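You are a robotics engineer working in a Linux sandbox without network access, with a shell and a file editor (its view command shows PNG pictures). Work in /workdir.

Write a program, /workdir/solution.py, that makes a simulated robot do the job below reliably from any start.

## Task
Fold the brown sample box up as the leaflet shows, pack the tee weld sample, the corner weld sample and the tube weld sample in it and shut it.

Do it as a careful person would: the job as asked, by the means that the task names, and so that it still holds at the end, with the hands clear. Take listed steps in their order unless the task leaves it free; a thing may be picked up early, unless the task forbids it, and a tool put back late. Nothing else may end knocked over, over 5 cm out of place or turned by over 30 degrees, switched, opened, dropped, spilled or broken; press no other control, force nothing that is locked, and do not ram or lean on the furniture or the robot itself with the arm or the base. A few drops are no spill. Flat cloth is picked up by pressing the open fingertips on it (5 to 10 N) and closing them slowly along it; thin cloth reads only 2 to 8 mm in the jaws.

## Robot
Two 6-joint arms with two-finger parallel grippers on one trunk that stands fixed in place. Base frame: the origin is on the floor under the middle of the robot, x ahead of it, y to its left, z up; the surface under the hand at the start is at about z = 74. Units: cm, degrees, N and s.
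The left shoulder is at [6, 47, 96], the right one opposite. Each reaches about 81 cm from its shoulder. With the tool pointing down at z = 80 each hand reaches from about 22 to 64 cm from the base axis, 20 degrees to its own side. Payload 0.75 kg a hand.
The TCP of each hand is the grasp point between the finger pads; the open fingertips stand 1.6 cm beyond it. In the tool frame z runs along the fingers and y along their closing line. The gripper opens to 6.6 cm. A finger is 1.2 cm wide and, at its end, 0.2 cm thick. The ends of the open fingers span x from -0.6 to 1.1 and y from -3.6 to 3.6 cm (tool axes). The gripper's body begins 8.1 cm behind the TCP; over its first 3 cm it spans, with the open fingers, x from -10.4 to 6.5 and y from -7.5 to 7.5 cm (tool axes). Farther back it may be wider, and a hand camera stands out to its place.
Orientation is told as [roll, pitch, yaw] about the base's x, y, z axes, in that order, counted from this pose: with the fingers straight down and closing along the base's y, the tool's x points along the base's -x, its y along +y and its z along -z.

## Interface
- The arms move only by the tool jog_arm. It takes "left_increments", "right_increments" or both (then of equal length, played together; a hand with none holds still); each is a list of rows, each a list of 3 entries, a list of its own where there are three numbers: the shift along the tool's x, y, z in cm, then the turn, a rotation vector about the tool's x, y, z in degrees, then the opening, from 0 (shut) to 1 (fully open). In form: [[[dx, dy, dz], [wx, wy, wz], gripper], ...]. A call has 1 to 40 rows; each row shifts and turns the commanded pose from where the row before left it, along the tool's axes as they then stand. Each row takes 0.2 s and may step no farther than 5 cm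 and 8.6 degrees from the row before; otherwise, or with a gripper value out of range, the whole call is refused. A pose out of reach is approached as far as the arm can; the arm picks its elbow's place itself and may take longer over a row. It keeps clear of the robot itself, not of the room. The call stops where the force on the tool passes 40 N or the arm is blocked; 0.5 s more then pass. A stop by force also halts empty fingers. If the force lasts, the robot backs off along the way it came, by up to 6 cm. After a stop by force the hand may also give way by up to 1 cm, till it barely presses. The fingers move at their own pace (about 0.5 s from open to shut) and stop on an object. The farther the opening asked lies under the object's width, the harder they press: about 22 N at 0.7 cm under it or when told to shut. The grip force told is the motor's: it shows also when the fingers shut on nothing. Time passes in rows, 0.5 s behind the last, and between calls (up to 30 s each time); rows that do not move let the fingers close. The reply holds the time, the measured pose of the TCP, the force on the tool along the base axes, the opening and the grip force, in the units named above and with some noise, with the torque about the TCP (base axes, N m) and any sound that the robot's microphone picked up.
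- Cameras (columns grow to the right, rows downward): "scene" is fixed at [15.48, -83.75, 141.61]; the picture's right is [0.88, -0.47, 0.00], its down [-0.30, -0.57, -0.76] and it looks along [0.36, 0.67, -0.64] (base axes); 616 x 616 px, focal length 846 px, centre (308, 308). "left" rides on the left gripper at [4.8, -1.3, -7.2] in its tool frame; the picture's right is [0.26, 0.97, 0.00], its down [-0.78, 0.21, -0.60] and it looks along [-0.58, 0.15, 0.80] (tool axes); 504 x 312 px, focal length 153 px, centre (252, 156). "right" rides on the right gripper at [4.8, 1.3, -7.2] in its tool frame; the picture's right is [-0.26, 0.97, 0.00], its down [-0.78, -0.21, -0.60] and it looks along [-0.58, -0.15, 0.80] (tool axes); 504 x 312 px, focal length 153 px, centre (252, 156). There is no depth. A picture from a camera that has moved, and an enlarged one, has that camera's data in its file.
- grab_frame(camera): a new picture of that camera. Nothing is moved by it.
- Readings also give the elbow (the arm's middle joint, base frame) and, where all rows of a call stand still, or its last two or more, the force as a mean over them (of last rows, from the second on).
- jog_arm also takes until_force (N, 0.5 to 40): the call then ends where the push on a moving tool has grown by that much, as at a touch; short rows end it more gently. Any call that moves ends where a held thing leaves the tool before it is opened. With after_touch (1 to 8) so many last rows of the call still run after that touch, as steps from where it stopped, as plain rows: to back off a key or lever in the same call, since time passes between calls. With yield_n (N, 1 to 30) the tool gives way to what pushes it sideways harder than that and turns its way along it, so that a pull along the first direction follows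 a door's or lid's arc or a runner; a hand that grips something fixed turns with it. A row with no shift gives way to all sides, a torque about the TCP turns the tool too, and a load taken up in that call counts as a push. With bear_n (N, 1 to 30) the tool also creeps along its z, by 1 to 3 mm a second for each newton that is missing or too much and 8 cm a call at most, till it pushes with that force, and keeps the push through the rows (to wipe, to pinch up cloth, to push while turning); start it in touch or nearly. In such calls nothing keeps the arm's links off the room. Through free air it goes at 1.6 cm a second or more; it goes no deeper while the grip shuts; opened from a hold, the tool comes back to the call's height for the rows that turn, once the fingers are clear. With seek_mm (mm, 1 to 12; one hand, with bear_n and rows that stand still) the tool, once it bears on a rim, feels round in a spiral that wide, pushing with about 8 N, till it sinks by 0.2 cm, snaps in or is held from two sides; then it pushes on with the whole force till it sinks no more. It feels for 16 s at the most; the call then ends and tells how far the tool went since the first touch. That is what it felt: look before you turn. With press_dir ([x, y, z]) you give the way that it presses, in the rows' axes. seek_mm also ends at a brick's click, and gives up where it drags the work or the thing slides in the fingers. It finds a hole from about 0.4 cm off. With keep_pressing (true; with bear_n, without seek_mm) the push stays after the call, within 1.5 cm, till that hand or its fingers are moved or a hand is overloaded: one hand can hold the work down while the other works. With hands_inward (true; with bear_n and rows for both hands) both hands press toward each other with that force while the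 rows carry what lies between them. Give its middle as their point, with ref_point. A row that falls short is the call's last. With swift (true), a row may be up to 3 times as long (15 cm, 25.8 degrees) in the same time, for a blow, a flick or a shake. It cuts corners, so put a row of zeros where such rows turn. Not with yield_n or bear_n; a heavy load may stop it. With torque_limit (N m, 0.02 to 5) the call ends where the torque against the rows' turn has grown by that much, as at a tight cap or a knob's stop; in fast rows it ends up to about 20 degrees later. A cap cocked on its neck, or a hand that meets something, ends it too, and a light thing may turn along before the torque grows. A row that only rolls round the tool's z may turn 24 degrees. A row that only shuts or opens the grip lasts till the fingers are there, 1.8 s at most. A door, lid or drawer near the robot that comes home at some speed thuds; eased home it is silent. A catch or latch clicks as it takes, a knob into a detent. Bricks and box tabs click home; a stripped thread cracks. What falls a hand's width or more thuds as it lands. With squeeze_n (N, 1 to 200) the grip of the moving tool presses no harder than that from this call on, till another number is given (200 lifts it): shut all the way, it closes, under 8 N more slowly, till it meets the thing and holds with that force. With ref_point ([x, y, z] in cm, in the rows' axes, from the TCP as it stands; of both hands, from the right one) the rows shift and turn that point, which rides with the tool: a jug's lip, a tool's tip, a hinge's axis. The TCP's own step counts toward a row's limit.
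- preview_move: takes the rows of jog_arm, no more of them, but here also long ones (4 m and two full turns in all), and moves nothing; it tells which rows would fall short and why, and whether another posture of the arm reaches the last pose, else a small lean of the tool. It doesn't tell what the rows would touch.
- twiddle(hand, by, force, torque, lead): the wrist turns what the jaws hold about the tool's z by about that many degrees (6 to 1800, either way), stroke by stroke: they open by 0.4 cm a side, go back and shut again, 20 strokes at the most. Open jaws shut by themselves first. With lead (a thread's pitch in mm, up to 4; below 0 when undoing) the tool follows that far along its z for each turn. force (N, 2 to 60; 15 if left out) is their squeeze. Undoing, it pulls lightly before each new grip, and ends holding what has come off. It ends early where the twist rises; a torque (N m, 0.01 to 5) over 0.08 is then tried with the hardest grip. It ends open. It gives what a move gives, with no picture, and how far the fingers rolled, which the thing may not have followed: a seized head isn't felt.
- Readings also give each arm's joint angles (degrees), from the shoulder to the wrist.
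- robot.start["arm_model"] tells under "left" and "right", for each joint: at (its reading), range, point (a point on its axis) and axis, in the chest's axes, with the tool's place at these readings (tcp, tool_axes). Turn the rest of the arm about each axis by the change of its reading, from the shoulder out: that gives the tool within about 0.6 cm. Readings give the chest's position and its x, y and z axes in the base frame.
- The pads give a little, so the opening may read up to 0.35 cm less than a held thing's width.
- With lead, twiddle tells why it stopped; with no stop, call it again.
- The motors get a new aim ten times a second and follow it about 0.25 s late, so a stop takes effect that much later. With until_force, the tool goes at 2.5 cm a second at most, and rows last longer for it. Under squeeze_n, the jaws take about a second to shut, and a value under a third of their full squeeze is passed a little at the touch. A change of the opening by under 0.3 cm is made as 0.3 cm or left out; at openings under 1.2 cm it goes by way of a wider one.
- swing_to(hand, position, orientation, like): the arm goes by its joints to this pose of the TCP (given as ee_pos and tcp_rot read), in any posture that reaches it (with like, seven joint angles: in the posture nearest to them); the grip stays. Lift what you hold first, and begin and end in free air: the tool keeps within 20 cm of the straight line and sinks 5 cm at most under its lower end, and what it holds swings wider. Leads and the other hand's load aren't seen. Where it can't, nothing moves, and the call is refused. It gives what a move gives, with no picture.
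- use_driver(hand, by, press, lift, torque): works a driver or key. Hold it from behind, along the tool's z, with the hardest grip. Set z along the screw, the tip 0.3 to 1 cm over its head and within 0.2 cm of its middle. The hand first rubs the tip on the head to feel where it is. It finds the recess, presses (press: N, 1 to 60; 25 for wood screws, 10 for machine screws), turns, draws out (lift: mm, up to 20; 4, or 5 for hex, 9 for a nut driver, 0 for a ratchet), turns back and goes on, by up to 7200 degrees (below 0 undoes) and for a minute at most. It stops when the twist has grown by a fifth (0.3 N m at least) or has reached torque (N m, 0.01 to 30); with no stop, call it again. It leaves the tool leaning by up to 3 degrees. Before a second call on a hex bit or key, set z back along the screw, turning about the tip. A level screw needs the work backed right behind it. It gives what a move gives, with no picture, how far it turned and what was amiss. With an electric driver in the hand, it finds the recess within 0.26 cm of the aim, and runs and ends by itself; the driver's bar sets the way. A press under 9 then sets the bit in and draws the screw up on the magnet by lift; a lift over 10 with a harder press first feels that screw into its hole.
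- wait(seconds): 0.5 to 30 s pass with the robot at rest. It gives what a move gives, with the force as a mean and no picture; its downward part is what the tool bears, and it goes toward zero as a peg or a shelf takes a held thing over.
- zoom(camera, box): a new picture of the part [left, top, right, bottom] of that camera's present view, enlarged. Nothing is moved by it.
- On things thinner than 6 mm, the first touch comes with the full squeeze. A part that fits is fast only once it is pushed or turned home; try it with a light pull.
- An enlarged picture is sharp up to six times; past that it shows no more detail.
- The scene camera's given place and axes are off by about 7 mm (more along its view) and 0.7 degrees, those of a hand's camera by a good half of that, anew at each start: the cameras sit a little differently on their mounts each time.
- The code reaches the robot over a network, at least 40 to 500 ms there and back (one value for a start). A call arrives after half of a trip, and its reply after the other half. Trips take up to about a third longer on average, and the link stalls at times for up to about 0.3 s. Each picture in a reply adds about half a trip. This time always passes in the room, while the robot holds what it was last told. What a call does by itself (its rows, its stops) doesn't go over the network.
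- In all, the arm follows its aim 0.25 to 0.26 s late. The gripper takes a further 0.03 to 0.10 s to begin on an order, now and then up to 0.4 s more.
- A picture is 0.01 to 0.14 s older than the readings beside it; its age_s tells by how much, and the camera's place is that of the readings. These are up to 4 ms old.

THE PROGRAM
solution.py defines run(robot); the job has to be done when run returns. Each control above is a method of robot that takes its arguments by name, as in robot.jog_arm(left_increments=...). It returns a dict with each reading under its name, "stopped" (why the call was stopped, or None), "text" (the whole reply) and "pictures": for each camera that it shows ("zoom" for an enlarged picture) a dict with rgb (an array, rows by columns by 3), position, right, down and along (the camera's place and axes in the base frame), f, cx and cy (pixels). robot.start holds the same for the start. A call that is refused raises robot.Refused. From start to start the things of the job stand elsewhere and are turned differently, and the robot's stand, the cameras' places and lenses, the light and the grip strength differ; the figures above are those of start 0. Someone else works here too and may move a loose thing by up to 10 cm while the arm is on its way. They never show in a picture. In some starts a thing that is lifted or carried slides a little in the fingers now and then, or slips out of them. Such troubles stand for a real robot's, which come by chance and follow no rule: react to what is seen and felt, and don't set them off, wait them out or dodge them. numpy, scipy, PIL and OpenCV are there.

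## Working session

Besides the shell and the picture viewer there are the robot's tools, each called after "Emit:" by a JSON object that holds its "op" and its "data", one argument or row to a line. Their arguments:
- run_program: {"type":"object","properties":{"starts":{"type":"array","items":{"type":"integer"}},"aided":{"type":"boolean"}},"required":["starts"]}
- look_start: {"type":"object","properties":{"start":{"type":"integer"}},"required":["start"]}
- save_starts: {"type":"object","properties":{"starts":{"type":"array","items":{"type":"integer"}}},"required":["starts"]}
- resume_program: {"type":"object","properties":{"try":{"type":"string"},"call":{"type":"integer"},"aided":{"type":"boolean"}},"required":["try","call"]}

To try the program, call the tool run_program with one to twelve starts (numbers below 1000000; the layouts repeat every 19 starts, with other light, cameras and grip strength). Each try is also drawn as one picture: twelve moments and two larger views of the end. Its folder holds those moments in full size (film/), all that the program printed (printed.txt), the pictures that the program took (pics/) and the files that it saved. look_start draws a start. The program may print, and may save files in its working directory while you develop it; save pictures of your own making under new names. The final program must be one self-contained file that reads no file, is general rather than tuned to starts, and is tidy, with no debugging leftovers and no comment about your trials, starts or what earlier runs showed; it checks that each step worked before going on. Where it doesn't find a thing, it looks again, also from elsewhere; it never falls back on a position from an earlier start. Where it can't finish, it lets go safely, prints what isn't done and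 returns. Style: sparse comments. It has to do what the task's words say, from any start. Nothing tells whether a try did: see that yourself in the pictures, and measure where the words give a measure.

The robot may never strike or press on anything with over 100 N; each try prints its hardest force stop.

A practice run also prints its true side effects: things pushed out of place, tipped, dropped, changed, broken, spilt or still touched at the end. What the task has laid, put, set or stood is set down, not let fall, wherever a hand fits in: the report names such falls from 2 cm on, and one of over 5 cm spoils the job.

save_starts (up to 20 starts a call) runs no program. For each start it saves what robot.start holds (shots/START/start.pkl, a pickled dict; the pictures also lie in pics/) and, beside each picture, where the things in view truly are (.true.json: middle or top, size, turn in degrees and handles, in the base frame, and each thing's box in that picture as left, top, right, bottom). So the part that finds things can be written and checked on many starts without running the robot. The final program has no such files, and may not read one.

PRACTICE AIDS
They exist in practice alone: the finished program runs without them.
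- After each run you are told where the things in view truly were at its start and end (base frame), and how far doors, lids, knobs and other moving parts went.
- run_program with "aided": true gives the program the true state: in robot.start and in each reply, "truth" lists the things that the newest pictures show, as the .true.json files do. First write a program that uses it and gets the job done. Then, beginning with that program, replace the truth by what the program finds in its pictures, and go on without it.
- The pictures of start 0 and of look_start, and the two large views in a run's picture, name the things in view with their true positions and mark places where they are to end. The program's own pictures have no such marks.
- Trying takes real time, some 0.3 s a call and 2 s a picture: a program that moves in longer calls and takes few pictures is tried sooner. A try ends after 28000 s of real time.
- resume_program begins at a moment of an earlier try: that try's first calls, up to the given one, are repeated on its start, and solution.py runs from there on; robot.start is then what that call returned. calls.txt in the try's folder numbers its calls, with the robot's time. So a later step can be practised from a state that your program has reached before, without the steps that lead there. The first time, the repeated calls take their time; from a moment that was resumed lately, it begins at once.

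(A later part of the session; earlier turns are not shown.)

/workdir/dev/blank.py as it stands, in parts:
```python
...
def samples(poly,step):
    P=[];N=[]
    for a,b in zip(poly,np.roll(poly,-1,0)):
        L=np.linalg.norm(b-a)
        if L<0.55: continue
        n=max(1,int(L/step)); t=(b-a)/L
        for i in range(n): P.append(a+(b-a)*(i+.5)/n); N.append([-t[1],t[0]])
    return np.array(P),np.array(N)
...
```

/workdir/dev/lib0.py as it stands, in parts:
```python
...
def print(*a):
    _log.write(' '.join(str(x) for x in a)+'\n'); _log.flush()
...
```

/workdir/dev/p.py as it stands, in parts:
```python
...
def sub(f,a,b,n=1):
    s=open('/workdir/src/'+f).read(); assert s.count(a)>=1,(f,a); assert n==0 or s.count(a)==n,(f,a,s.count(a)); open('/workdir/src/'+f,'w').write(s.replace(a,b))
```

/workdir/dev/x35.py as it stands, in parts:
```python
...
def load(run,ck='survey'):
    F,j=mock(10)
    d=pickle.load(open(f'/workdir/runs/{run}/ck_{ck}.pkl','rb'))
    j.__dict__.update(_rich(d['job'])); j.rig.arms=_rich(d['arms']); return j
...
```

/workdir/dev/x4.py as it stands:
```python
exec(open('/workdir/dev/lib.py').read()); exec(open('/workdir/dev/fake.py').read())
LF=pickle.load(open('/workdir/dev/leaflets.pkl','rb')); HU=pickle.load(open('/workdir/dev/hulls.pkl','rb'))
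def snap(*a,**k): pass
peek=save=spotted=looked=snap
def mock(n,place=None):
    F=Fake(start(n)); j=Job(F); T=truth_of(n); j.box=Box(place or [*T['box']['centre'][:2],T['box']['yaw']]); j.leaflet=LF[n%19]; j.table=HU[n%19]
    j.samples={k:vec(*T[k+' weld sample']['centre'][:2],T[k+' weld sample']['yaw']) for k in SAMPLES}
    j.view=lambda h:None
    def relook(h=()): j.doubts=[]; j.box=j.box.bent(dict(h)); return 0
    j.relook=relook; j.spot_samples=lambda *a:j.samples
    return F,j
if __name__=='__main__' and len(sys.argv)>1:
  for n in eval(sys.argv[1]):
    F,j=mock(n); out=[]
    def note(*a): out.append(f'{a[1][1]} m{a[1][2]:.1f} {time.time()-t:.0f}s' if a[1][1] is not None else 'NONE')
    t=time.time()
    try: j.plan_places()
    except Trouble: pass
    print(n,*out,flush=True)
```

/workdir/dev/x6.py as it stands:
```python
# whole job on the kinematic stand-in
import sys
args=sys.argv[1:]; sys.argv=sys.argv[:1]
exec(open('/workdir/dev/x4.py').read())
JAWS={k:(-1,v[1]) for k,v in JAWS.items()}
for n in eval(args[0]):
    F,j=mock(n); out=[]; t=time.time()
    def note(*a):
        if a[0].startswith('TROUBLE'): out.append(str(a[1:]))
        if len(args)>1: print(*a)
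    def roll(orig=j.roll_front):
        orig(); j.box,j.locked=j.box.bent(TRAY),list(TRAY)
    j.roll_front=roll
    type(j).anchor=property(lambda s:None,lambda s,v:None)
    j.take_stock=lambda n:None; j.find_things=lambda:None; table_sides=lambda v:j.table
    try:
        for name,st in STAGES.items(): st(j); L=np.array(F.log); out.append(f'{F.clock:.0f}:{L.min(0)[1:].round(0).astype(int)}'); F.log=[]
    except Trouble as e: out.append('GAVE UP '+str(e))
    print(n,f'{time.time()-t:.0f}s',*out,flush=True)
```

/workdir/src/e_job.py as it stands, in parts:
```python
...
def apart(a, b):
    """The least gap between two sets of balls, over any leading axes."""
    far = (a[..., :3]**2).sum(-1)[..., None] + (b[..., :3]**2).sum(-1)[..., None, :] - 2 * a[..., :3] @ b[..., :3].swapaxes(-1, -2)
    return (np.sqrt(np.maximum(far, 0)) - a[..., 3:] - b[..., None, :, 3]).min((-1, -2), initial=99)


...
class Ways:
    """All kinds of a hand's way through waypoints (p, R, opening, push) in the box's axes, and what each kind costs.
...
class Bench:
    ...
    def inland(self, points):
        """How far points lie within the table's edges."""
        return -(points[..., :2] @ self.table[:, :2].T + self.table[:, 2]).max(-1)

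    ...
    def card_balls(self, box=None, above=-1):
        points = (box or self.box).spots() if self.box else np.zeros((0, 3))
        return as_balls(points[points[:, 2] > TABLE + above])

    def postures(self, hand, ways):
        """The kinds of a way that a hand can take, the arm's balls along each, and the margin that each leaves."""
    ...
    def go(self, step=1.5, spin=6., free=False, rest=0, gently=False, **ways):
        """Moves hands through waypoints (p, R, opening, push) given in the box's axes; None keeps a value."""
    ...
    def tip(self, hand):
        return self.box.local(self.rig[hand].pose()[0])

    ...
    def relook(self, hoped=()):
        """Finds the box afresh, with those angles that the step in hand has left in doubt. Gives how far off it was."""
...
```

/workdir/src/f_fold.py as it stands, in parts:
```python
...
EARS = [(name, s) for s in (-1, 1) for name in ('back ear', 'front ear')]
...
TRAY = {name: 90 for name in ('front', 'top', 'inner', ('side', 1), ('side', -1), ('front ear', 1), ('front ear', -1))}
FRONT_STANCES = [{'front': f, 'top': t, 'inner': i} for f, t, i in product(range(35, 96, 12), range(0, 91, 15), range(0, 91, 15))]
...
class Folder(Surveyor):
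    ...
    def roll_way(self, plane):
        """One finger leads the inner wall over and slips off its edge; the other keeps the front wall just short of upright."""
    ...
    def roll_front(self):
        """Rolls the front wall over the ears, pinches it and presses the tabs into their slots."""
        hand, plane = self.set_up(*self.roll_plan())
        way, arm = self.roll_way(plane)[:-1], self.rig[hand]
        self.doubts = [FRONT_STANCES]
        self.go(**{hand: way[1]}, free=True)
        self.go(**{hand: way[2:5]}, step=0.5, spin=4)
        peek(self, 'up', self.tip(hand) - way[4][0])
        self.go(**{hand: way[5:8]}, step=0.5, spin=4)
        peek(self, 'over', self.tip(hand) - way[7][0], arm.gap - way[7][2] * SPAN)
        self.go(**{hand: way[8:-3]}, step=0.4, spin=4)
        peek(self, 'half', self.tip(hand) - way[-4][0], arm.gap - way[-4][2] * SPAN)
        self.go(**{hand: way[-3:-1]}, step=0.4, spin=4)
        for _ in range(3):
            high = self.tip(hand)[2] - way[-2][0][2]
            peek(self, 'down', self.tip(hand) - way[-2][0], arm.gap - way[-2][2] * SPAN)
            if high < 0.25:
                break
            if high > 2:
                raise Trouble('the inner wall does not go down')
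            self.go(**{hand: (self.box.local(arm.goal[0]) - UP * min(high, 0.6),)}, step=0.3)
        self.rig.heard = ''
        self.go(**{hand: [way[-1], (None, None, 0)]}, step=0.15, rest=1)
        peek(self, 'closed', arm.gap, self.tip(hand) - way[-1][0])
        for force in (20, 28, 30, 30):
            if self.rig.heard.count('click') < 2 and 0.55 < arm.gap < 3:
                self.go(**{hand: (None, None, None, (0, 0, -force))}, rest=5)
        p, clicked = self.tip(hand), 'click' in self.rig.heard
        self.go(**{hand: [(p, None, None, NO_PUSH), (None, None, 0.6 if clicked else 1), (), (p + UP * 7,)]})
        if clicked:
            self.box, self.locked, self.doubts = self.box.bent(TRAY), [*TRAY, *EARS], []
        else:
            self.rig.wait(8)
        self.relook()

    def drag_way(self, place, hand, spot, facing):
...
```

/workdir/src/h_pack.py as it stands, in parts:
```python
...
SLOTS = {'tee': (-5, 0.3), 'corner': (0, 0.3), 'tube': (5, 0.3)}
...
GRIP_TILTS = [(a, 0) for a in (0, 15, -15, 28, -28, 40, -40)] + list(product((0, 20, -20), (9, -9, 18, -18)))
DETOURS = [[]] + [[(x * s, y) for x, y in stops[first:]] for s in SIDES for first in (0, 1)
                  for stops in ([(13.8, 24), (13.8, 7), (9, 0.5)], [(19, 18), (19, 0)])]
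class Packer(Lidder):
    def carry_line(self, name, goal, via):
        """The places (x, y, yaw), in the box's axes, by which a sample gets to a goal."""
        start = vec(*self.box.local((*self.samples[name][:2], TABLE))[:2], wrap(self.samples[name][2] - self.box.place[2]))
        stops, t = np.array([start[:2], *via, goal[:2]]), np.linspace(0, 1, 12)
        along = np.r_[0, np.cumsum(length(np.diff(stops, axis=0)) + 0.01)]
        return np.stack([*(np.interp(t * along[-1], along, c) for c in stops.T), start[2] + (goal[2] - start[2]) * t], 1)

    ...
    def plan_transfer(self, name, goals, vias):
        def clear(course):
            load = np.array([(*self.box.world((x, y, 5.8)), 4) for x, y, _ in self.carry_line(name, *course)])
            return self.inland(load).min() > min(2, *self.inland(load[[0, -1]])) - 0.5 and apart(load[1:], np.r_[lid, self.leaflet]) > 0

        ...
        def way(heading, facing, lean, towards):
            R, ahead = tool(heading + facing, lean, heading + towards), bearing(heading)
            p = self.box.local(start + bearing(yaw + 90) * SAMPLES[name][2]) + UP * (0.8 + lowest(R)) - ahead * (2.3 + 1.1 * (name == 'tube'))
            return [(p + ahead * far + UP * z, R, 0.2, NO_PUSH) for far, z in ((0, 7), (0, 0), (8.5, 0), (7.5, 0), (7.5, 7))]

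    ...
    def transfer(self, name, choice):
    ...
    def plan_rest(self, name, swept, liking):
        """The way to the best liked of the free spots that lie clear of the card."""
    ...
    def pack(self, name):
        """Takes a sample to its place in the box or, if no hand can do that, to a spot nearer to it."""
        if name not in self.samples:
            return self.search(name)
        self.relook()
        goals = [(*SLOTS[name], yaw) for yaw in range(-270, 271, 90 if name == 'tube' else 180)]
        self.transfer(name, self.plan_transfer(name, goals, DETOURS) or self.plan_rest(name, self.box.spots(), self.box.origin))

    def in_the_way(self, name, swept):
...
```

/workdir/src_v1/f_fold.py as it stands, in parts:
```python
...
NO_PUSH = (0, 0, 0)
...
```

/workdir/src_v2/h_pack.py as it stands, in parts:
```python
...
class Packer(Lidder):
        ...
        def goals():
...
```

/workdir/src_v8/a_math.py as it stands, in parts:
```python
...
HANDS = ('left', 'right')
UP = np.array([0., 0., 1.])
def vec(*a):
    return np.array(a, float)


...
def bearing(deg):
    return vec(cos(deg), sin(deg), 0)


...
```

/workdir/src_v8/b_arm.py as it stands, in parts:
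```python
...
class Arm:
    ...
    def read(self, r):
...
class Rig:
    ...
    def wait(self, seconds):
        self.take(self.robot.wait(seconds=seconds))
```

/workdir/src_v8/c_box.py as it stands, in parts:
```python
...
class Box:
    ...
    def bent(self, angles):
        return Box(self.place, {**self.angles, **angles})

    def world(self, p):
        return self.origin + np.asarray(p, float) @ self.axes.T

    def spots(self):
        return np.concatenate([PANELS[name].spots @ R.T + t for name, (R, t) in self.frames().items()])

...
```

```bash
cd /workdir && sed -n '/CHECKPOINT fold_leaves/,$p' runs/110_start222/log.txt | grep -v "misses\|drag\|share\|  gap" | cut -c1-190 | head -60
```

```text
CHECKPOINT fold_leaves #414 t=743 real 815
STEP set the tray down 0
  look #418 t=747  430/1 bw=43/40 lw=105/98 rw=103/99 fl=60/66 base=43 [ 32.3  -6.4 -42.6] err[-0.8 -0.9 -0.6] TILT 40
  look #422 t=754  353/1 bw=41/42 lw=105/98 rw=102 fl=63/65 [ 32.3  -6.3 -42.8] err[ 0.2  0.2 -0.8]
STEP bring the box within reach 0
  look #426 t=756  388/5 bw=41/42 lw=105 rw=101/99 fl=65/65 [ 32.3  -6.3 -43. ] err[ 0.2  0.2 -1. ]
  look #432 t=767  405/0 bw=41/42 lw=105 rw=101/99 fl=65/65 [ 34.8   2.1 -27.1] err[ 0.1  0.2 -0.1]
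CHECKPOINT carried #432 t=767 real 834
STEP pack the tee sample 0
  look #435 t=767  401/0 bw=41/42 lw=105 rw=102/99 fl=65/65 [ 34.9   2.1 -27.1] err[ 0.2  0.2 -0.1]
transfer tee ('left', ((((-4.792625111083459), (26.12435569369615), (153.1047765851568)), []), 180, (0, 0)))
   sample? [37. 32.] 2 tee 0.48 [ 37.3  32.1 126. ] [0.9  0.69 0.69]
  spotted #439 t=775 tee [ 37.3  32.1 126. ] err[ -0.1   0.  179. ]
   sample? [42.  27.5] 1 tee 0.49 [ 42.2  27.5 126. ] [0.91 0.62 0.71]
   sample? [51. 30.] 1 corner 0.14 [ 52.1  29.6 160. ] [0.24 0.56 0.3 ]
  spotted #448 t=790 tee [ 42.2  27.5 126. ] err[ -0.1   0.1 180. ] corner [ 52.1  29.6 160. ] err[-0.2  0.1 -2. ]
STEP pack the tee sample 1
  look #451 t=790  349/8 bw=42/42 lw=104/98 rw=102/99 fl=65/65 [ 35.    2.  -26.6] err[0.3 0.1 0.4]
transfer tee ('left', ((((-7.001353679365989), (25.037055288237216), (152.62003816105312)), []), 180, (0, 0)))
   sample? [42.  27.5] 2 tee 0.49 [ 42.3  27.5 126. ] [0.91 0.67 0.71]
   sample? [52.  29.5] 2 corner 0.1 [ 52.2  29.7 162. ] [0.25 0.52 0.2 ]
  spotted #455 t=797 tee [ 42.3  27.5 126. ] err[  0.    0.1 180. ] corner [ 52.2  29.7 162. ] err[-0.1  0.2  0. ]
   sample? [39.5 28. ] 1 tee 0.48 [ 39.6  27.6 126. ] [0.9  0.62 0.7 ]
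  spotted #464 t=813 tee [ 39.6  27.6 126. ] err[ -0.1   0.  180. ]
STEP pack the tee sample 2
  look #467 t=813  361/6 bw=42/42 lw=104/98 rw=102/99 fl=64/65 [ 35.    2.  -26.5] err[0.3 0.1 0.5]
transfer tee ('left', ((((-6.925770029496901), (25.079642031710073), (152.4853584335401)), []), 180, (0, 0)))
   sample? [39.5 28. ] 2 tee 0.47 [ 39.6  27.6 126. ] [0.89 0.65 0.69]
  spotted #471 t=820 tee [ 39.6  27.6 126. ] err[ -0.1   0.  180. ] corner [ 52.2  29.7 160. ] err[-0.1  0.2 -2. ]
   sample? [39.5 27.5] 1 tee 0.48 [ 39.8  27.4 126. ] [0.9  0.62 0.71]
  spotted #480 t=835 tee [ 39.8  27.4 126. ] err[ -0.1   0.1 180. ]
STEP pack the tee sample 3
  look #483 t=835  363/4 bw=42/42 lw=104/98 rw=102/99 fl=65/65 [ 35.1   2.  -26.4] err[0.4 0.1 0.6]
transfer tee ('left', ((((-6.91984373444076), (25.05003489245973), (92.41324957958739)), []), 180, (0, -9)))
   sample? [40.  27.5] 2 tee 0.47 [ 39.8  27.4 126. ] [0.89 0.65 0.69]
  spotted #487 t=842 tee [ 39.8  27.4 126. ] err[ -0.1   0.1 180. ] corner [ 52.2  29.7 162. ] err[-0.1  0.2  0. ]
   sample? [39.5 27. ] 1 tee 0.49 [39.6 27.3 64. ] [0.91 0.66 0.7 ]
  spotted #496 t=858 tee [39.6 27.3 64. ] err[ -0.1   0.1 178. ] corner [ 52.2  29.5 164. ] err[-0.1  0.   2. ]
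STEP pack the tee sample 4
  look #499 t=858  332/1 bw=42/42 lw=104/98 rw=103/99 fl=65/65 [ 35.1   2.  -26.5] err[0.4 0.1 0.5]
transfer tee ('left', ((((-6.959017102444975), (25.01813396051609), (30.506530013661916)), []), 180, (0, 0)))
   sample? [40. 28.] 2 tee 0.47 [39.7 27.3 66. ] [0.89 0.65 0.66]
   sample? [53.  29.5] 2 corner 0.09 [ 52.4  29.7 160. ] [0.38 0.51 0.28]
  spotted #503 t=865 tee [39.7 27.3 66. ] err[ -0.    0.1 180. ] corner [ 52.4  29.7 160. ] err[ 0.1  0.2 -2. ]
   sample? [40.  27.5] 1 tee 0.47 [40.  27.5  4. ] [0.89 0.66 0.7 ]
   sample? [52.5 29.5] 1 corner 0.43 [ 52.4  29.7 162. ] [0.46 0.85 0.29]
  spotted #512 t=880 tee [40.  27.5  4. ] err[  0.1   0.2 179. ] corner [ 52.4  29.7 162. ] err[0.1 0.2 0. ]
STEP pack the tee sample 5
  look #515 t=880  367/1 bw=41/42 lw=104/98 rw=103/99 fl=65/65 [ 35.    2.  -26.6] err[0.3 0.1 0.4]
transfer tee ('left', ((((-6.957847649576444), (25.051192140407483), (90.58625543329032)), []), 180, (15, 0)))
   sample? [39.5 27.5] 2 tee 0.49 [40.  27.5  4. ] [0.91 0.69 0.71]
   sample? [52.5 29.5] 2 corner 0.41 [ 52.4  29.7 160. ] [0.54 0.83 0.37]
  spotted #519 t=888 tee [40.  27.5  4. ] err[  0.1   0.2 179. ] corner [ 52.4  29.7 160. ] err[ 0.1  0.2 -2. ]
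   sample? [40.  27.5] 1 tee 0.49 [40.4 27.6 64. ] [0.91 0.67 0.7 ]
  spotted #528 t=903 tee [40.4 27.6 64. ] err[  0.    0.2 180. ]
STEP pack the tee sample 6
  look #531 t=903  288/1 bw=41/42 lw=103/98 rw=103/99 fl=65/65 [ 35.    1.9 -26.4] err[0.3 0.  0.6]
transfer tee ('left', ((((-6.874249222819501), (25.128305450418225), (150.35174764058394)), []), 180, (0, 0)))
   sample? [40.5 28. ] 2 tee 0.49 [40.4 27.6 64. ] [0.91 0.66 0.68]
   sample? [53.  29.5] 2 corner 0.15 [ 52.4  29.6 164. ] [0.38 0.57 0.28]
```

```bash
cd /workdir && grep -h "^place lid" runs/110_*/log.txt runs/109_*/log.txt | sed 's/.*array//' | sort | uniq -c; cat > /tmp/d.py <<'E'
import sys; sys.argv=['x']
exec(open('/workdir/dev/x35.py').read())
j=load('110_start222','carried'); print(j.samples, j.box.place, j.leaflet.mean(0))
j.samples['tee']=vec(39.6,27.6,126)
name='tee'; goals=[(*SLOTS[name], yaw) for yaw in range(-270, 271, 180)]
walls, lid = j.card_balls(above=1), j.card_balls(above=4.6)
for via in DETOURS:
    load_=np.array([(*j.box.world((x, y, 5.8)), 4) for x, y, _ in j.carry_line(name, goals[0], via)])
    ways=Ways(partial(j.transfer_way,name),lambda *a:0,[(g,via) for g in goals],(0,180),GRIP_TILTS)
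    out=[]
    for hand in HANDS:
        kinds,bodies,margins=j.postures(hand,ways)
        best=[]
        for i in range(len(kinds)):
            balls = np.linspace(bodies[i, :-1, 0], bodies[i, 1:, 0], 3, endpoint=False)
            best.append((round(min(apart(balls, lid).min() - 0.5, apart(balls[..., 6:, :], walls).min()),1),round(margins[i],1)))
        out.append((len(kinds),[tuple(map(float,b)) for b in sorted(best)[-2:]]))
    print(via,'inland',j.inland(load_).round(0),'lid',apart(load_[1:],lid).round(1),'leaf',apart(load_[1:],j.leaflet).round(1),out)
E
python3 /tmp/d.py; grep -n "SOUND" runs/1[01]*_*/log.txt | grep -v "click, click" | cut -c1-120 | head
```

```text
      3 ([ 33.5,  -1. , -39. ]))
      1 ([ 33.5,  -2.5, -39. ]))
      5 ([ 35. ,  -2.5, -33. ]))
      1 ([ 35.,   2., -27.]))
      1 ([ 35.,  -1., -33.]))
      3 ([ 36.5,   0.5, -39. ]))
      1 ([ 36.5,  -1. , -39. ]))
      8 ([ 36.5,  -2.5, -39. ]))
      1 ([ 38.,  -1., -39.]))
{'tube': array([ 37.3, -32.6,  84. ]), 'corner': array([ 52.4,  29.8, 162. ]), 'tee': array([ 37.4,  32.2, 126. ])} [ 34.84   2.07 -27.14] [79.2  -7.47 85.56  3.3 ]
[] inland [13. 13. 12. 12. 11. 10.  9.  8.  7.  7.  6.  5.] lid -2.3 leaf 31.3 [(56, [(-2.6, 3.0), (-2.6, 3.0)]), (0, [])]
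[(13.8, 24), (13.8, 7), (9, 0.5)] inland [13. 16. 19. 22. 25. 30. 27. 25. 20. 15. 10.  5.] lid 0.7 leaf 11.0 [(15, [(-1.8, 1.7), (-1.6, 1.7)]), (0, [])]
[(19, 18), (19, 0)] inland [13. 18. 22. 26. 31. 32. 30. 27. 22. 16. 11.  5.] lid 1.5 leaf 9.5 [(0, []), (0, [])]
[(13.8, 7), (9, 0.5)] inland [13. 16. 18. 19. 21. 23. 25. 21. 17. 13.  9.  5.] lid -2.8 leaf 16.7 [(14, [(-2.8, 0.6), (-2.7, 2.5)]), (0, [])]
[(19, 0)] inland [13. 16. 18. 20. 21. 23. 25. 24. 20. 15. 10.  5.] lid -3.6 leaf 15.6 [(3, [(-3.2, 0.9), (-2.9, 0.2)]), (0, [])]
[(-13.8, 24), (-13.8, 7), (-9, 0.5)] inland [13. 11.  8.  7.  5.  4.  2.  1.  1.  1.  2.  5.] lid 0.8 leaf 34.5 [(54, [(1.1, 5.0), (2.0, 1.1)]), (0, [])]
[(-19, 18), (-19, 0)] inland [13. 10.  6.  2. -1. -3. -5. -6. -6. -2.  1.  5.] lid 3.6 leaf 35.0 [(20, [(1.5, 0.1), (3.0, 0.1)]), (0, [])]
[(-13.8, 7), (-9, 0.5)] inland [13. 12. 10.  8.  6.  4.  2.  0.  1.  1.  3.  5.] lid -1.5 leaf 32.5 [(56, [(0.3, 1.0), (0.6, 0.6)]), (0, [])]
[(-19, 0)] inland [13. 11.  8.  5.  2. -1. -4. -7. -5. -2.  2.  5.] lid -0.5 leaf 33.2 [(12, [(-0.9, 0.7), (-0.4, 0.5)]), (0, [])]
```

```bash
cd /workdir && S='s/(lbe|rbe|lfe|rfe)=[0-9\/]+ //g; s/\(the readings.*//; s/err\[.*\]//'; sed -n '/STEP raise the front wall 0/,/CHECKPOINT fold_front/p' runs/110_start225/log.txt | grep -v "^drag\|dragged" | cut -c1-190 | sed -E "$S" | head -70; grep -B4 STOP runs/110_start219/log.txt | cut -c1-150
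```

```text
STEP raise the front wall 0
share ((1.647173173507175), 'left', (-1, -1, 45), (270, 22, 70, 18))
  look #221 t=359  417/1 ls=92/90 rs=86/83 [ 43.3   1.  -52.5] 
  snap #225 t=369 peak [ 0.47 -1.01  0.8 ] 32.0 ls=92/87 rs=86/83 fw=0/38 wt=0/1 [ 43.3   1.  -52.5]  TILT 38
  look #231 t=389  392/2 ls=90/89 rs=85/83 fw=20/19 wt=0/1 [ 43.    0.4 -52.9] 
STEP raise the front wall 1
share ((1.6433149703681607), 'left', (-1, -1, 45), (270, 22, 70, 18))
  look #235 t=391  389/4 ls=90/89 rs=85/83 fw=20/19 wt=0/1 [ 43.    0.3 -53. ] 
  snap #239 t=400 peak [ 0.15 -0.31  0.08] 31.9 ls=90/91 rs=85 fw=20/91 wt=0/1 [ 43.    0.3 -53. ]  TILT 92
  look #245 t=420  467/2 ls=91/90 rs=85/83 fw=52/51 wt=0/1 iw=0/1 [ 43.1   0.4 -52.9] 
CHECKPOINT raised #245 t=420 real 548
  look #249 t=425  347/7 ls=93/90 rs=86/83 fw=51/51 wt=0/1 [ 43.4   0.4 -52.6] 
  misses [ 0.51 -0.08 -0.  ] [0.59 0.03 0.  ]
  misses [ 0.36 -0.05  0.  ] [0.49 0.   0.  ]
  misses [-0.18  0.01  0.  ] [ 0.14 -0.19  0.  ]
  look #258 t=436  351/7 ls=94/90 rs=85/83 fw=48/49 wt=0/1 [ 39.5  -1.9 -47. ] 
STEP lock the front wall 0
share ((3.0), 'right', (90, 30, -45), (90, 30, -45))
  look #262 t=442  374/3 ls=97/90 rs=86/83 fw=48/49 wt=0/1 iw=0/1 [ 39.5  -1.9 -47.1] 
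  look #267 t=448  380/2 ls=100/92 rs=90/88 fw=48/49 wt=0/1 iw=0/1 [ 39.3  -1.5 -47.7] 
share ((1.7520526682873632), 'right', (Plane((2.0), -1, -20),), ((-2, 4), 26, 30, 0))
  look #271 t=452  324/50 ls=99/92 rs=91/88 fw=51/49 wt=0/1 iw=0/1 [ 39.3  -1.4 -47.8] 
  look #271 t=452 WIDE 324/50 ls=99/92 rs=91/88 fw=51/49 wt=0/1 iw=0/1 [ 39.3  -1.4 -47.8] 
  look #271 t=452  324/50 ls=99/92 rs=91/88 fw=51/49 wt=0/1 iw=0/1 [ 39.3  -1.4 -47.8] 
  look #271 t=452 WIDE 315/26 ls=93/92 rs=99/88 fw=51/49 wt=0/1 iw=0/1 [ 39.3  -1.4 -47.8] 
  snap #276 t=464 up [ 0.17 -0.17 -0.06] ls=93/92 rs=99/87 fw=51/92 wt=0/26 iw=0/12 [ 39.5  -1.4 -47.8] 
  snap #278 t=467 over [0.16 0.34 0.32] 0.02 ls=93/92 rs=99/87 fw=51/89 wt=0/65 iw=0/12 [ 39.5  -1.3 -47.8] 
  snap #280 t=469 half [0.14 0.08 0.18] -0.13 ls=93/92 rs=99/91 fw=51/88 wt=0/98 iw=0/36 [ 39.5  -1.3 -47.8] 
  STOP 281 stopped in row 4 (right hand): the held thing left the tool; the commanded pose is now the measured one
  snap #283 t=474 down [ 0.28  0.05 -0.02] 0.44 ls=93/92 rs=99/88 fw=51/84 wt=0/52 iw=0/31 [ 39.8  -1.1 -47.8] 
  snap #285 t=476 closed 3.24 [ 0.14  0.07 -0.24] ls=93/92 rs=99/88 fw=51/74 wt=0/35 iw=0/60 [ 39.8  -1.1 -47.8] 
  look #290 t=487  288/14 ls=93/92 rs=97/88 fw=58/53 wt=33/42 iw=33/29 [ 39.7  -0.9 -47.3] 
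STEP lock the front wall 1
share ((3.0), 'right', (90, 30, -45), (270, 30, -45))
  look #295 t=494  323/6 ls=99/92 rs=94/88 fw=54/53 wt=36/42 iw=36/29 [ 39.7  -0.9 -47.4] 
  look #300 t=500  343/5 ls=101/92 rs=93/88 fw=54/52 wt=37/42 iw=37/29 [ 39.5  -0.5 -48.3] 
share ((1.6940593210664379), 'right', (Plane((2.0), 1, 10),), ((-2, 4), 40, 30, 45))
  look #304 t=507  326/16 ls=101/92 rs=91/88 fw=48/52 wt=38/42 iw=37/29 [ 39.6  -0.6 -48.2] 
  snap #309 t=515 up [ 0.37 -0.07 -0.02] ls=101/92 rs=91/88 fw=48/91 wt=38/42 iw=37/29 [ 39.9  -0.2 -48.2] 
  snap #311 t=518 over [0.74 0.15 0.14] -0.03 ls=101/92 rs=91/88 fw=48/91 wt=38/55 iw=37/30 [ 40.3   0.3 -48.2] 
  snap #313 t=520 half [0.73 0.52 1.28] 0.42 ls=101/92 rs=91/88 fw=48/91 wt=38/52 iw=37/66 [ 40.4   0.4 -48.2] 
  snap #315 t=522 down [0.6  0.34 0.75] 0.2 ls=101/92 rs=91/90 fw=48/91 wt=38/95 iw=37/59 [ 40.4   0.5 -48.2] 
  snap #317 t=524 down [0.58 0.34 0.66] 0.23 ls=101/92 rs=91/90 fw=48/91 wt=38/95 iw=37/59 [ 40.5   0.5 -48.2] 
  STOP 318 stopped in row 2 (right hand): the force on the tool passed its limit at 40 N 
TROUBLE lock the front wall a hand was stopped: stopped in row 2 (right hand): the force on the tool passed its limit at 40 N 
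  snap #319 t=525  ls=101/92 rs=91/90 fw=48/91 wt=38/94 iw=37/61 [ 40.5   0.5 -48.2] 
  STOP 321 stopped in row 7 (right hand): the held thing left the tool; the commanded pose is now the measured one
  look #326 t=534  596/1 ls=99/92 rs=91/88 fw=62/53 wt=35/54 iw=42/37 [ 41.2   0.7 -47. ] 
  look #330 t=540  283/3 ls=98/92 rs=89/88 fw=63/53 wt=38/54 iw=44/37 [ 41.2   0.6 -46.7] 
  misses [ 0.31  0.   -0.  ] [-0.02  0.48  0.  ]
  misses [0.29 0.   0.  ] [-0.05  0.49  0.  ]
  misses [0.16 0.04 0.  ] [-0.28  0.24  0.  ]
  look #340 t=551  285/1 ls=98 rs=89/88 fw=63/51 wt=38/54 iw=45/37 [ 39.6  -2.5 -43.2] 
STEP lock the front wall 2
share ((2.9296106536943305), 'right', (270, 30, -45), (225, 30, 45))
  look #344 t=555  546/3 ls=94/92 rs=88/88 fw=52/51 wt=45/54 iw=46/37 [ 39.6  -2.4 -43.4] 
  look #349 t=561  609/1 ls=94/92 rs=89/88 fw=51/51 wt=49/54 iw=44/37 [ 39.8  -2.7 -43.3] 
share ((2.564038885090664), 'right', (Plane((2.0), -1, -20),), ((2, 4), 40, 30, 45))
  look #353 t=565  366/4 ls=98/92 rs=85/88 fw=53/51 wt=48/54 iw=43/37 [ 39.8  -2.7 -43.3] 
  snap #358 t=573 up [ 0.05 -0.31 -0.17] ls=98/92 rs=85/88 fw=53/91 wt=48/54 iw=43/37 [ 39.9  -2.3 -43.3] 
  snap #360 t=576 over [ 0.08 -0.21  0.2 ] 0.1 ls=98/92 rs=85/88 fw=53/91 wt=48/64 iw=43/40 [ 40.3  -1.8 -43.3] 
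  snap #362 t=578 half [ 0.1  -0.23 -0.34] 0.03 ls=98/92 rs=85/89 fw=53/91 wt=48/91 iw=43/59 [ 40.5  -1.7 -43.3] 
  snap #364 t=580 down [ 0.13 -0.09  0.37] 0.21 ls=98/92 rs=85/89 fw=53/91 wt=48/89 iw=43/67 [ 40.6  -1.6 -43.3] 
  snap #366 t=581 down [ 0.13 -0.09  0.36] 0.23 ls=98/92 rs=85/89 fw=53/91 wt=48/89 iw=43/68 [ 40.6  -1.6 -43.3] 
  snap #368 t=582 down [ 0.15 -0.1   0.36] 0.21 ls=98/92 rs=85/89 fw=53/91 wt=48/89 iw=43/68 [ 40.6  -1.6 -43.3] 
  STOP 370 stopped in row 2 (right hand): the force on the tool passed its limit at 40 N 
TROUBLE lock the front wall a hand was stopped: stopped in row 2 (right hand): the force on the tool passed its limit at 40 N 
  snap #371 t=584  ls=98/92 rs=85/89 fw=53/91 wt=48/82 iw=43/78 [ 40.6  -1.5 -43.3] 
  look #377 t=593  630/4 ls=95/92 rs=89/88 fw=56/53 wt=44/42 iw=43/52 [ 42.4  -1.9 -43.5] 
STEP lock the front wall 3
drag {'left': array([-6., 17.]), 'right': array([11., -0.])} [ 38.66  -2.93 -63.51]
  look #38 t=85  519/6 [ 40.5  13.2 -63.6] err[-0.1  0.3  0.4]
  misses [-0.39 -0.26 -0.  ] [-0.    0.87  0.  ]
  misses [ 0.44  0.47 -0.  ] [-0.08  1.21  0.  ]
  STOP 43 stopped in row 2 (right hand): the force on the tool passed its limit at 40 N (the readings are from after the stop); th
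--
  look #159 t=267  214/37 ls=3/-1 rs=75/78 lfe=0/1 rfe=-36/-36 rbe=-34/-29 [ 39.2  -2.5 -57.8] err[0.4 0.3 1.2] TILT 1
  look #159 t=267 WIDE 214/37 ls=3/-1 rs=75/78 lfe=0/1 rfe=-36/-36 rbe=-34/-29 [ 39.2  -2.5 -57.8] err[0.4 0.3 1.2] TILT 1
  look #159 t=267  226/37 ls=3/-1 rs=73/78 lfe=0/1 rfe=-36/-36 rbe=-34/-29 [ 39.2  -2.4 -58. ] err[0.4 0.4 1. ] TILT 1
  look #159 t=267 WIDE 213/37 ls=3/-1 rs=75/78 lfe=0/1 rfe=-36/-36 rbe=-34/-29 [ 39.2  -2.5 -57.8] err[0.4 0.3 1.2] TILT 1
  STOP 162 stopped in row 5 (left hand): the force on the tool passed its limit at 40 N (the readings are from after the stop); the
```

```bash
cd /workdir && cat > /tmp/p3.py <<'E'
exec(open('/workdir/dev/p.py').read())
sub('f_fold.py', """        way, arm = self.roll_way(plane)[:-1], self.rig[hand]
        self.doubts = [FRONT_STANCES]
""", """        way, arm, stood = self.roll_way(plane)[:-1], self.rig[hand], self.box.angles['front'] > 78
        self.doubts, self.rig.heard, high = [FRONT_STANCES], self.rig.heard * int(stood), np.inf
""")
sub('f_fold.py', """            high = self.tip(hand)[2] - way[-2][0][2]
""", """            before, high = high, self.tip(hand)[2] - way[-2][0][2]
""")
sub('f_fold.py', """            if high < 0.25:
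                break
            if high > 2:""", """            if high < 0.25 or before - 0.15 < high < 0.8:
                break
            if high > 2:""")
sub('f_fold.py', """        self.rig.heard = ''
        self.go(**{hand: [way[-1], (None""", """        self.go(**{hand: [way[-1], (None""")
sub('f_fold.py', """        p, clicked = self.tip(hand), 'click' in self.rig.heard
        self.go(**{hand: [(p, None, None, NO_PUSH), (None, None, 0.6 if clicked else 1), (), (p + UP * 7,)]})
        if clicked:
            self.box, self.locked, self.doubts = self.box.bent(TRAY), [*TRAY, *EARS], []
        else:
            self.rig.wait(8)
        self.relook()
""", """        p, pinched, clicked = self.tip(hand), 0.55 < arm.gap < 1.2, 'click' in self.rig.heard
        self.go(**{hand: [(p, None, None, NO_PUSH), (None, None, 0.6 if clicked else 1), (), (p + UP * 7,)]})
        if not clicked:
            self.rig.wait(8)
            self.relook()
        if 'click' in self.rig.heard or stood and pinched and self.box.angles['front'] > 78:  # only its tabs can keep the wall upright
            self.box, self.locked, self.doubts = self.box.bent(TRAY), [*TRAY, *EARS], []
            self.relook()
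""")
sub('h_pack.py', "return self.inland(load).min() > min(2, *self.inland(load[[0, -1]])) - 0.5 and apart(load[1:], np.r_[lid, self.leaflet]) > 0",
 "return self.inland(load).min() > min(2, *self.inland(load[[0, -1]])) - 0.5 - 2.5 * self.whim and apart(load[1:], np.r_[lid, self.leaflet]) > 0")
sub('h_pack.py', """        self.transfer(name, self.plan_transfer(name, goals, DETOURS) or self.plan_rest(name, self.box.spots(), self.box.origin))
""", """        nearer = self.box.origin + bearing(self.rng.uniform(0, 360)) * 20 * (self.whim > 1.5)
        self.transfer(name, self.plan_transfer(name, goals, DETOURS) or self.plan_rest(name, self.box.spots(), nearer))
""")
E
python3 /tmp/p3.py; grep -c . src/*.py | head -0; grep -n "note(\|snap(\|peek(\|save(\|looked(\|spotted(\|# debug" src/*.py | cut -c1-150; cat src/a_math.py | head -20; grep -h -B3 -A3 "out of reach" runs/110_start212/log.txt | cut -c1-220
```

```text
src/d_sight.py:234:    note('leaflet', np.round(best, 2))
src/d_sight.py:295:            if max(f[0] for f in fits.values()) > 0.5: note('   sample?', spot[:2], len(chosen), name, spare, fits[name][1], vec(*[
src/d_sight.py:349:    note('calibrated', fit.cost, 'of', len(fit.fun), fit.x)
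src/e_job.py:138:        note('share', choice)
src/e_job.py:242:            looked(self, views, box, matched, missed, sought is not None)
src/e_job.py:302:                note('TROUBLE in recovery', trouble)
src/e_job.py:374:        note('survey', len(sightings), changed)
src/e_job.py:395:                note('TROUBLE survey', trouble)
src/e_job.py:417:        spotted(self, views, found)
src/f_fold.py:28:    def __repr__(self): return 'Plane%s' % ((self.origin[0], self.flip, self.tilt),)  # debug
src/f_fold.py:71:        note('table', table, depth, 'edge', plane.outer(self.box, arm))
src/f_fold.py:76:        peek(self, 'lifted')
src/f_fold.py:108:        peek(self, 'peak', angle, force)
src/f_fold.py:140:        peek(self, 'flat', self.rig[hand].gap, self.tip(hand) - way[-1][0])
src/f_fold.py:191:        peek(self, 'peak', self.tip(hand) - way[-1][0], self.rig.reply[hand + '_grip_force'])
src/f_fold.py:234:        peek(self, 'up', self.tip(hand) - way[4][0])
src/f_fold.py:236:        peek(self, 'over', self.tip(hand) - way[7][0], arm.gap - way[7][2] * SPAN)
src/f_fold.py:238:        peek(self, 'half', self.tip(hand) - way[-4][0], arm.gap - way[-4][2] * SPAN)
src/f_fold.py:242:            peek(self, 'down', self.tip(hand) - way[-2][0], arm.gap - way[-2][2] * SPAN)
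src/f_fold.py:249:        peek(self, 'closed', arm.gap, self.tip(hand) - way[-1][0])
src/f_fold.py:314:        note('drag', {h: w[0][0][:2] for h, w in ways.items()}, stop_now)
src/f_fold.py:324:            note('  misses', *misses.values())
src/f_fold.py:331:        note('  dragged', wanted, self.box.off(stop_now), self.press)
src/g_lid.py:84:        peek(self, 'peak')
src/g_lid.py:113:        peek(self, 'down', plane.outer(self.box, self.rig[hand]))
src/g_lid.py:115:        peek(self, 'peak', plane.outer(self.box, self.rig[hand]))
src/g_lid.py:181:        peek(self, 'drawn')
src/g_lid.py:188:        snap(self, (0, 0, 5), 13, 'ready')
src/g_lid.py:193:        snap(self, (0, 0, 5), 13, 'pushed', self.tip(other) - tuck[5][0])
src/g_lid.py:195:        snap(self, (0, 0, 5), 13, 'in', self.tip(other) - tuck[6][0], self.tip(hand) - self.on_lid(80, 32, *kind, NO_PUSH)[0])
src/g_lid.py:197:        snap(self, (0, 0, 5), 13, 'slid', self.tip(other) - tuck[7][0], self.tip(hand) - self.on_lid(80, 32, *kind, NO_PUSH)[0])
src/g_lid.py:200:        snap(self, (0, 0, 5), 13, 'down')
src/h_pack.py:105:        note('nudge', choice)
src/h_pack.py:117:        note('transfer', name, choice)
src/h_pack.py:136:                note('  gap', arm.gap)
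src/i_all.py:29:        note('place', stage, best)
src/i_all.py:82:                    note('STEP', what, attempt)
src/i_all.py:85:                note('TROUBLE', what, trouble)
src/i_all.py:86:                snap(self)
src/i_all.py:112:        save(self, 'survey')
src/i_all.py:114:        save(self, 'cleared')
src/i_all.py:122:        save(self, 'sides')
src/i_all.py:128:        save(self, 'raised')
src/i_all.py:145:            save(self, 'leaves%d' % angle)
src/i_all.py:150:        save(self, 'carried')
import re
from functools import partial
from itertools import product

import numpy as np
import cv2
from scipy.ndimage import map_coordinates
from scipy.optimize import least_squares
from scipy.spatial import ConvexHull, KDTree
from scipy.spatial.transform import Rotation

HANDS = ('left', 'right')
UP = np.array([0., 0., 1.])


def vec(*a):
    return np.array(a, float)


def unit(v):
share ((1.8967741996612957), 'left', (1, 0), ((6, 12), 26, -90, 0))
  look #172 t=277  275/12 ls=88/86 rs=88/87 lfe=-31/-31 rfe=-36 lbe=86/92 rbe=-34/-33 [ 38.6  -5.4 -44.6] err[0.2 1.  1.4]
  snap #177 t=288 flat 1.22 [ 0.09  0.02 -0.03] ls=88/86 rs=88/87 lfe=-31/166 rfe=-36 lbe=86/92 rbe=-34/-33 [ 38.3  -5.4 -44.6] err[-0.1  1.2  0.4]
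  TEXT 178 left hand out of reach, approached as far as the arm can: row 11 (row 11: the arm would meet the other arm; short by 1.4 cm and 1.0 degrees)
TROUBLE fold an ear in a hand was stopped: out of reach
  snap #179 t=291  ls=88/86 rs=88/87 lfe=-31/88 rfe=-36 lbe=86/92 rbe=-34/-33 [ 38.3  -5.4 -44.6] err[-0.1  1.2  0.4]
  TEXT 180 left hand out of reach, approached as far as the arm can: row 1 (row 1: the arm would meet the other arm; short by 1.0 cm and 2.0 degrees)
  look #187 t=299  453/0 ls=87/86 rs=88/87 lfe=41/88 rfe=-37/-33 lbe=86/92 rbe=-35/-34 [ 36.8  -6.9 -46. ] err[0.1 0.9 1. ]
STEP fold an ear in 1
share ((0.13711751690140428), 'left', (1, 8), ((6, 0), 12, 60, 0))
```

```bash
cd /workdir && ls && cat dev/mk.sh && wc -l src/*.py && timeout 550 python3 dev/x6.py "[13,12]" 2>&1 | tail -30
```

```text
__pycache__
dev
pics
runs
shots
solution.py
src
src_v1
src_v2
src_v3
src_v4
src_v5
src_v6
src_v7
src_v8
start0
#!/bin/sh
# mk.sh [UNTIL] ["checkpoint.pkl ..."] [extra.py]
cd /workdir; cat src/*.py dev/dbg.py $3 > solution.py
python3 - "$1" $2 >> solution.py <<'EOP'
import sys,base64,zlib,pickle
print('UNTIL=%r'%sys.argv[1])
B=[open(f,'rb').read() for f in sys.argv[2:]]
print('STATE=%r'%([base64.b64encode(zlib.compress(b)).decode() for b in B] or None))
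for f,b in zip(sys.argv[2:],B): print(f,'resume at call',pickle.loads(b)['n'],file=sys.stderr)
EOP
python3 -m py_compile solution.py
    85 src/a_math.py
   223 src/b_arm.py
   114 src/c_box.py
   352 src/d_sight.py
   420 src/e_job.py
   337 src/f_fold.py
   205 src/g_lid.py
   190 src/h_pack.py
   177 src/i_all.py
  2103 total
13 25s 71:[ 7 12  5  5  6] 246:[1 7 1 1 1] 363:[ 1  5  6 -1  3] 400:[ 3 10 26  1 11] 517:[ 2 10  8  1  0] 598:[ 3 13 16  6  6] 647:[ 2  8 10  3  5]
12 29s 48:[ 9 11 11  4  4] 225:[1 6 1 0 1] 342:[ 1  4  6 -1  3] 379:[ 3 10 26  1 11] 496:[ 2 10  8  1  0] 578:[ 3 11 15  8  6] 627:[ 2  8 10  3  5]
```

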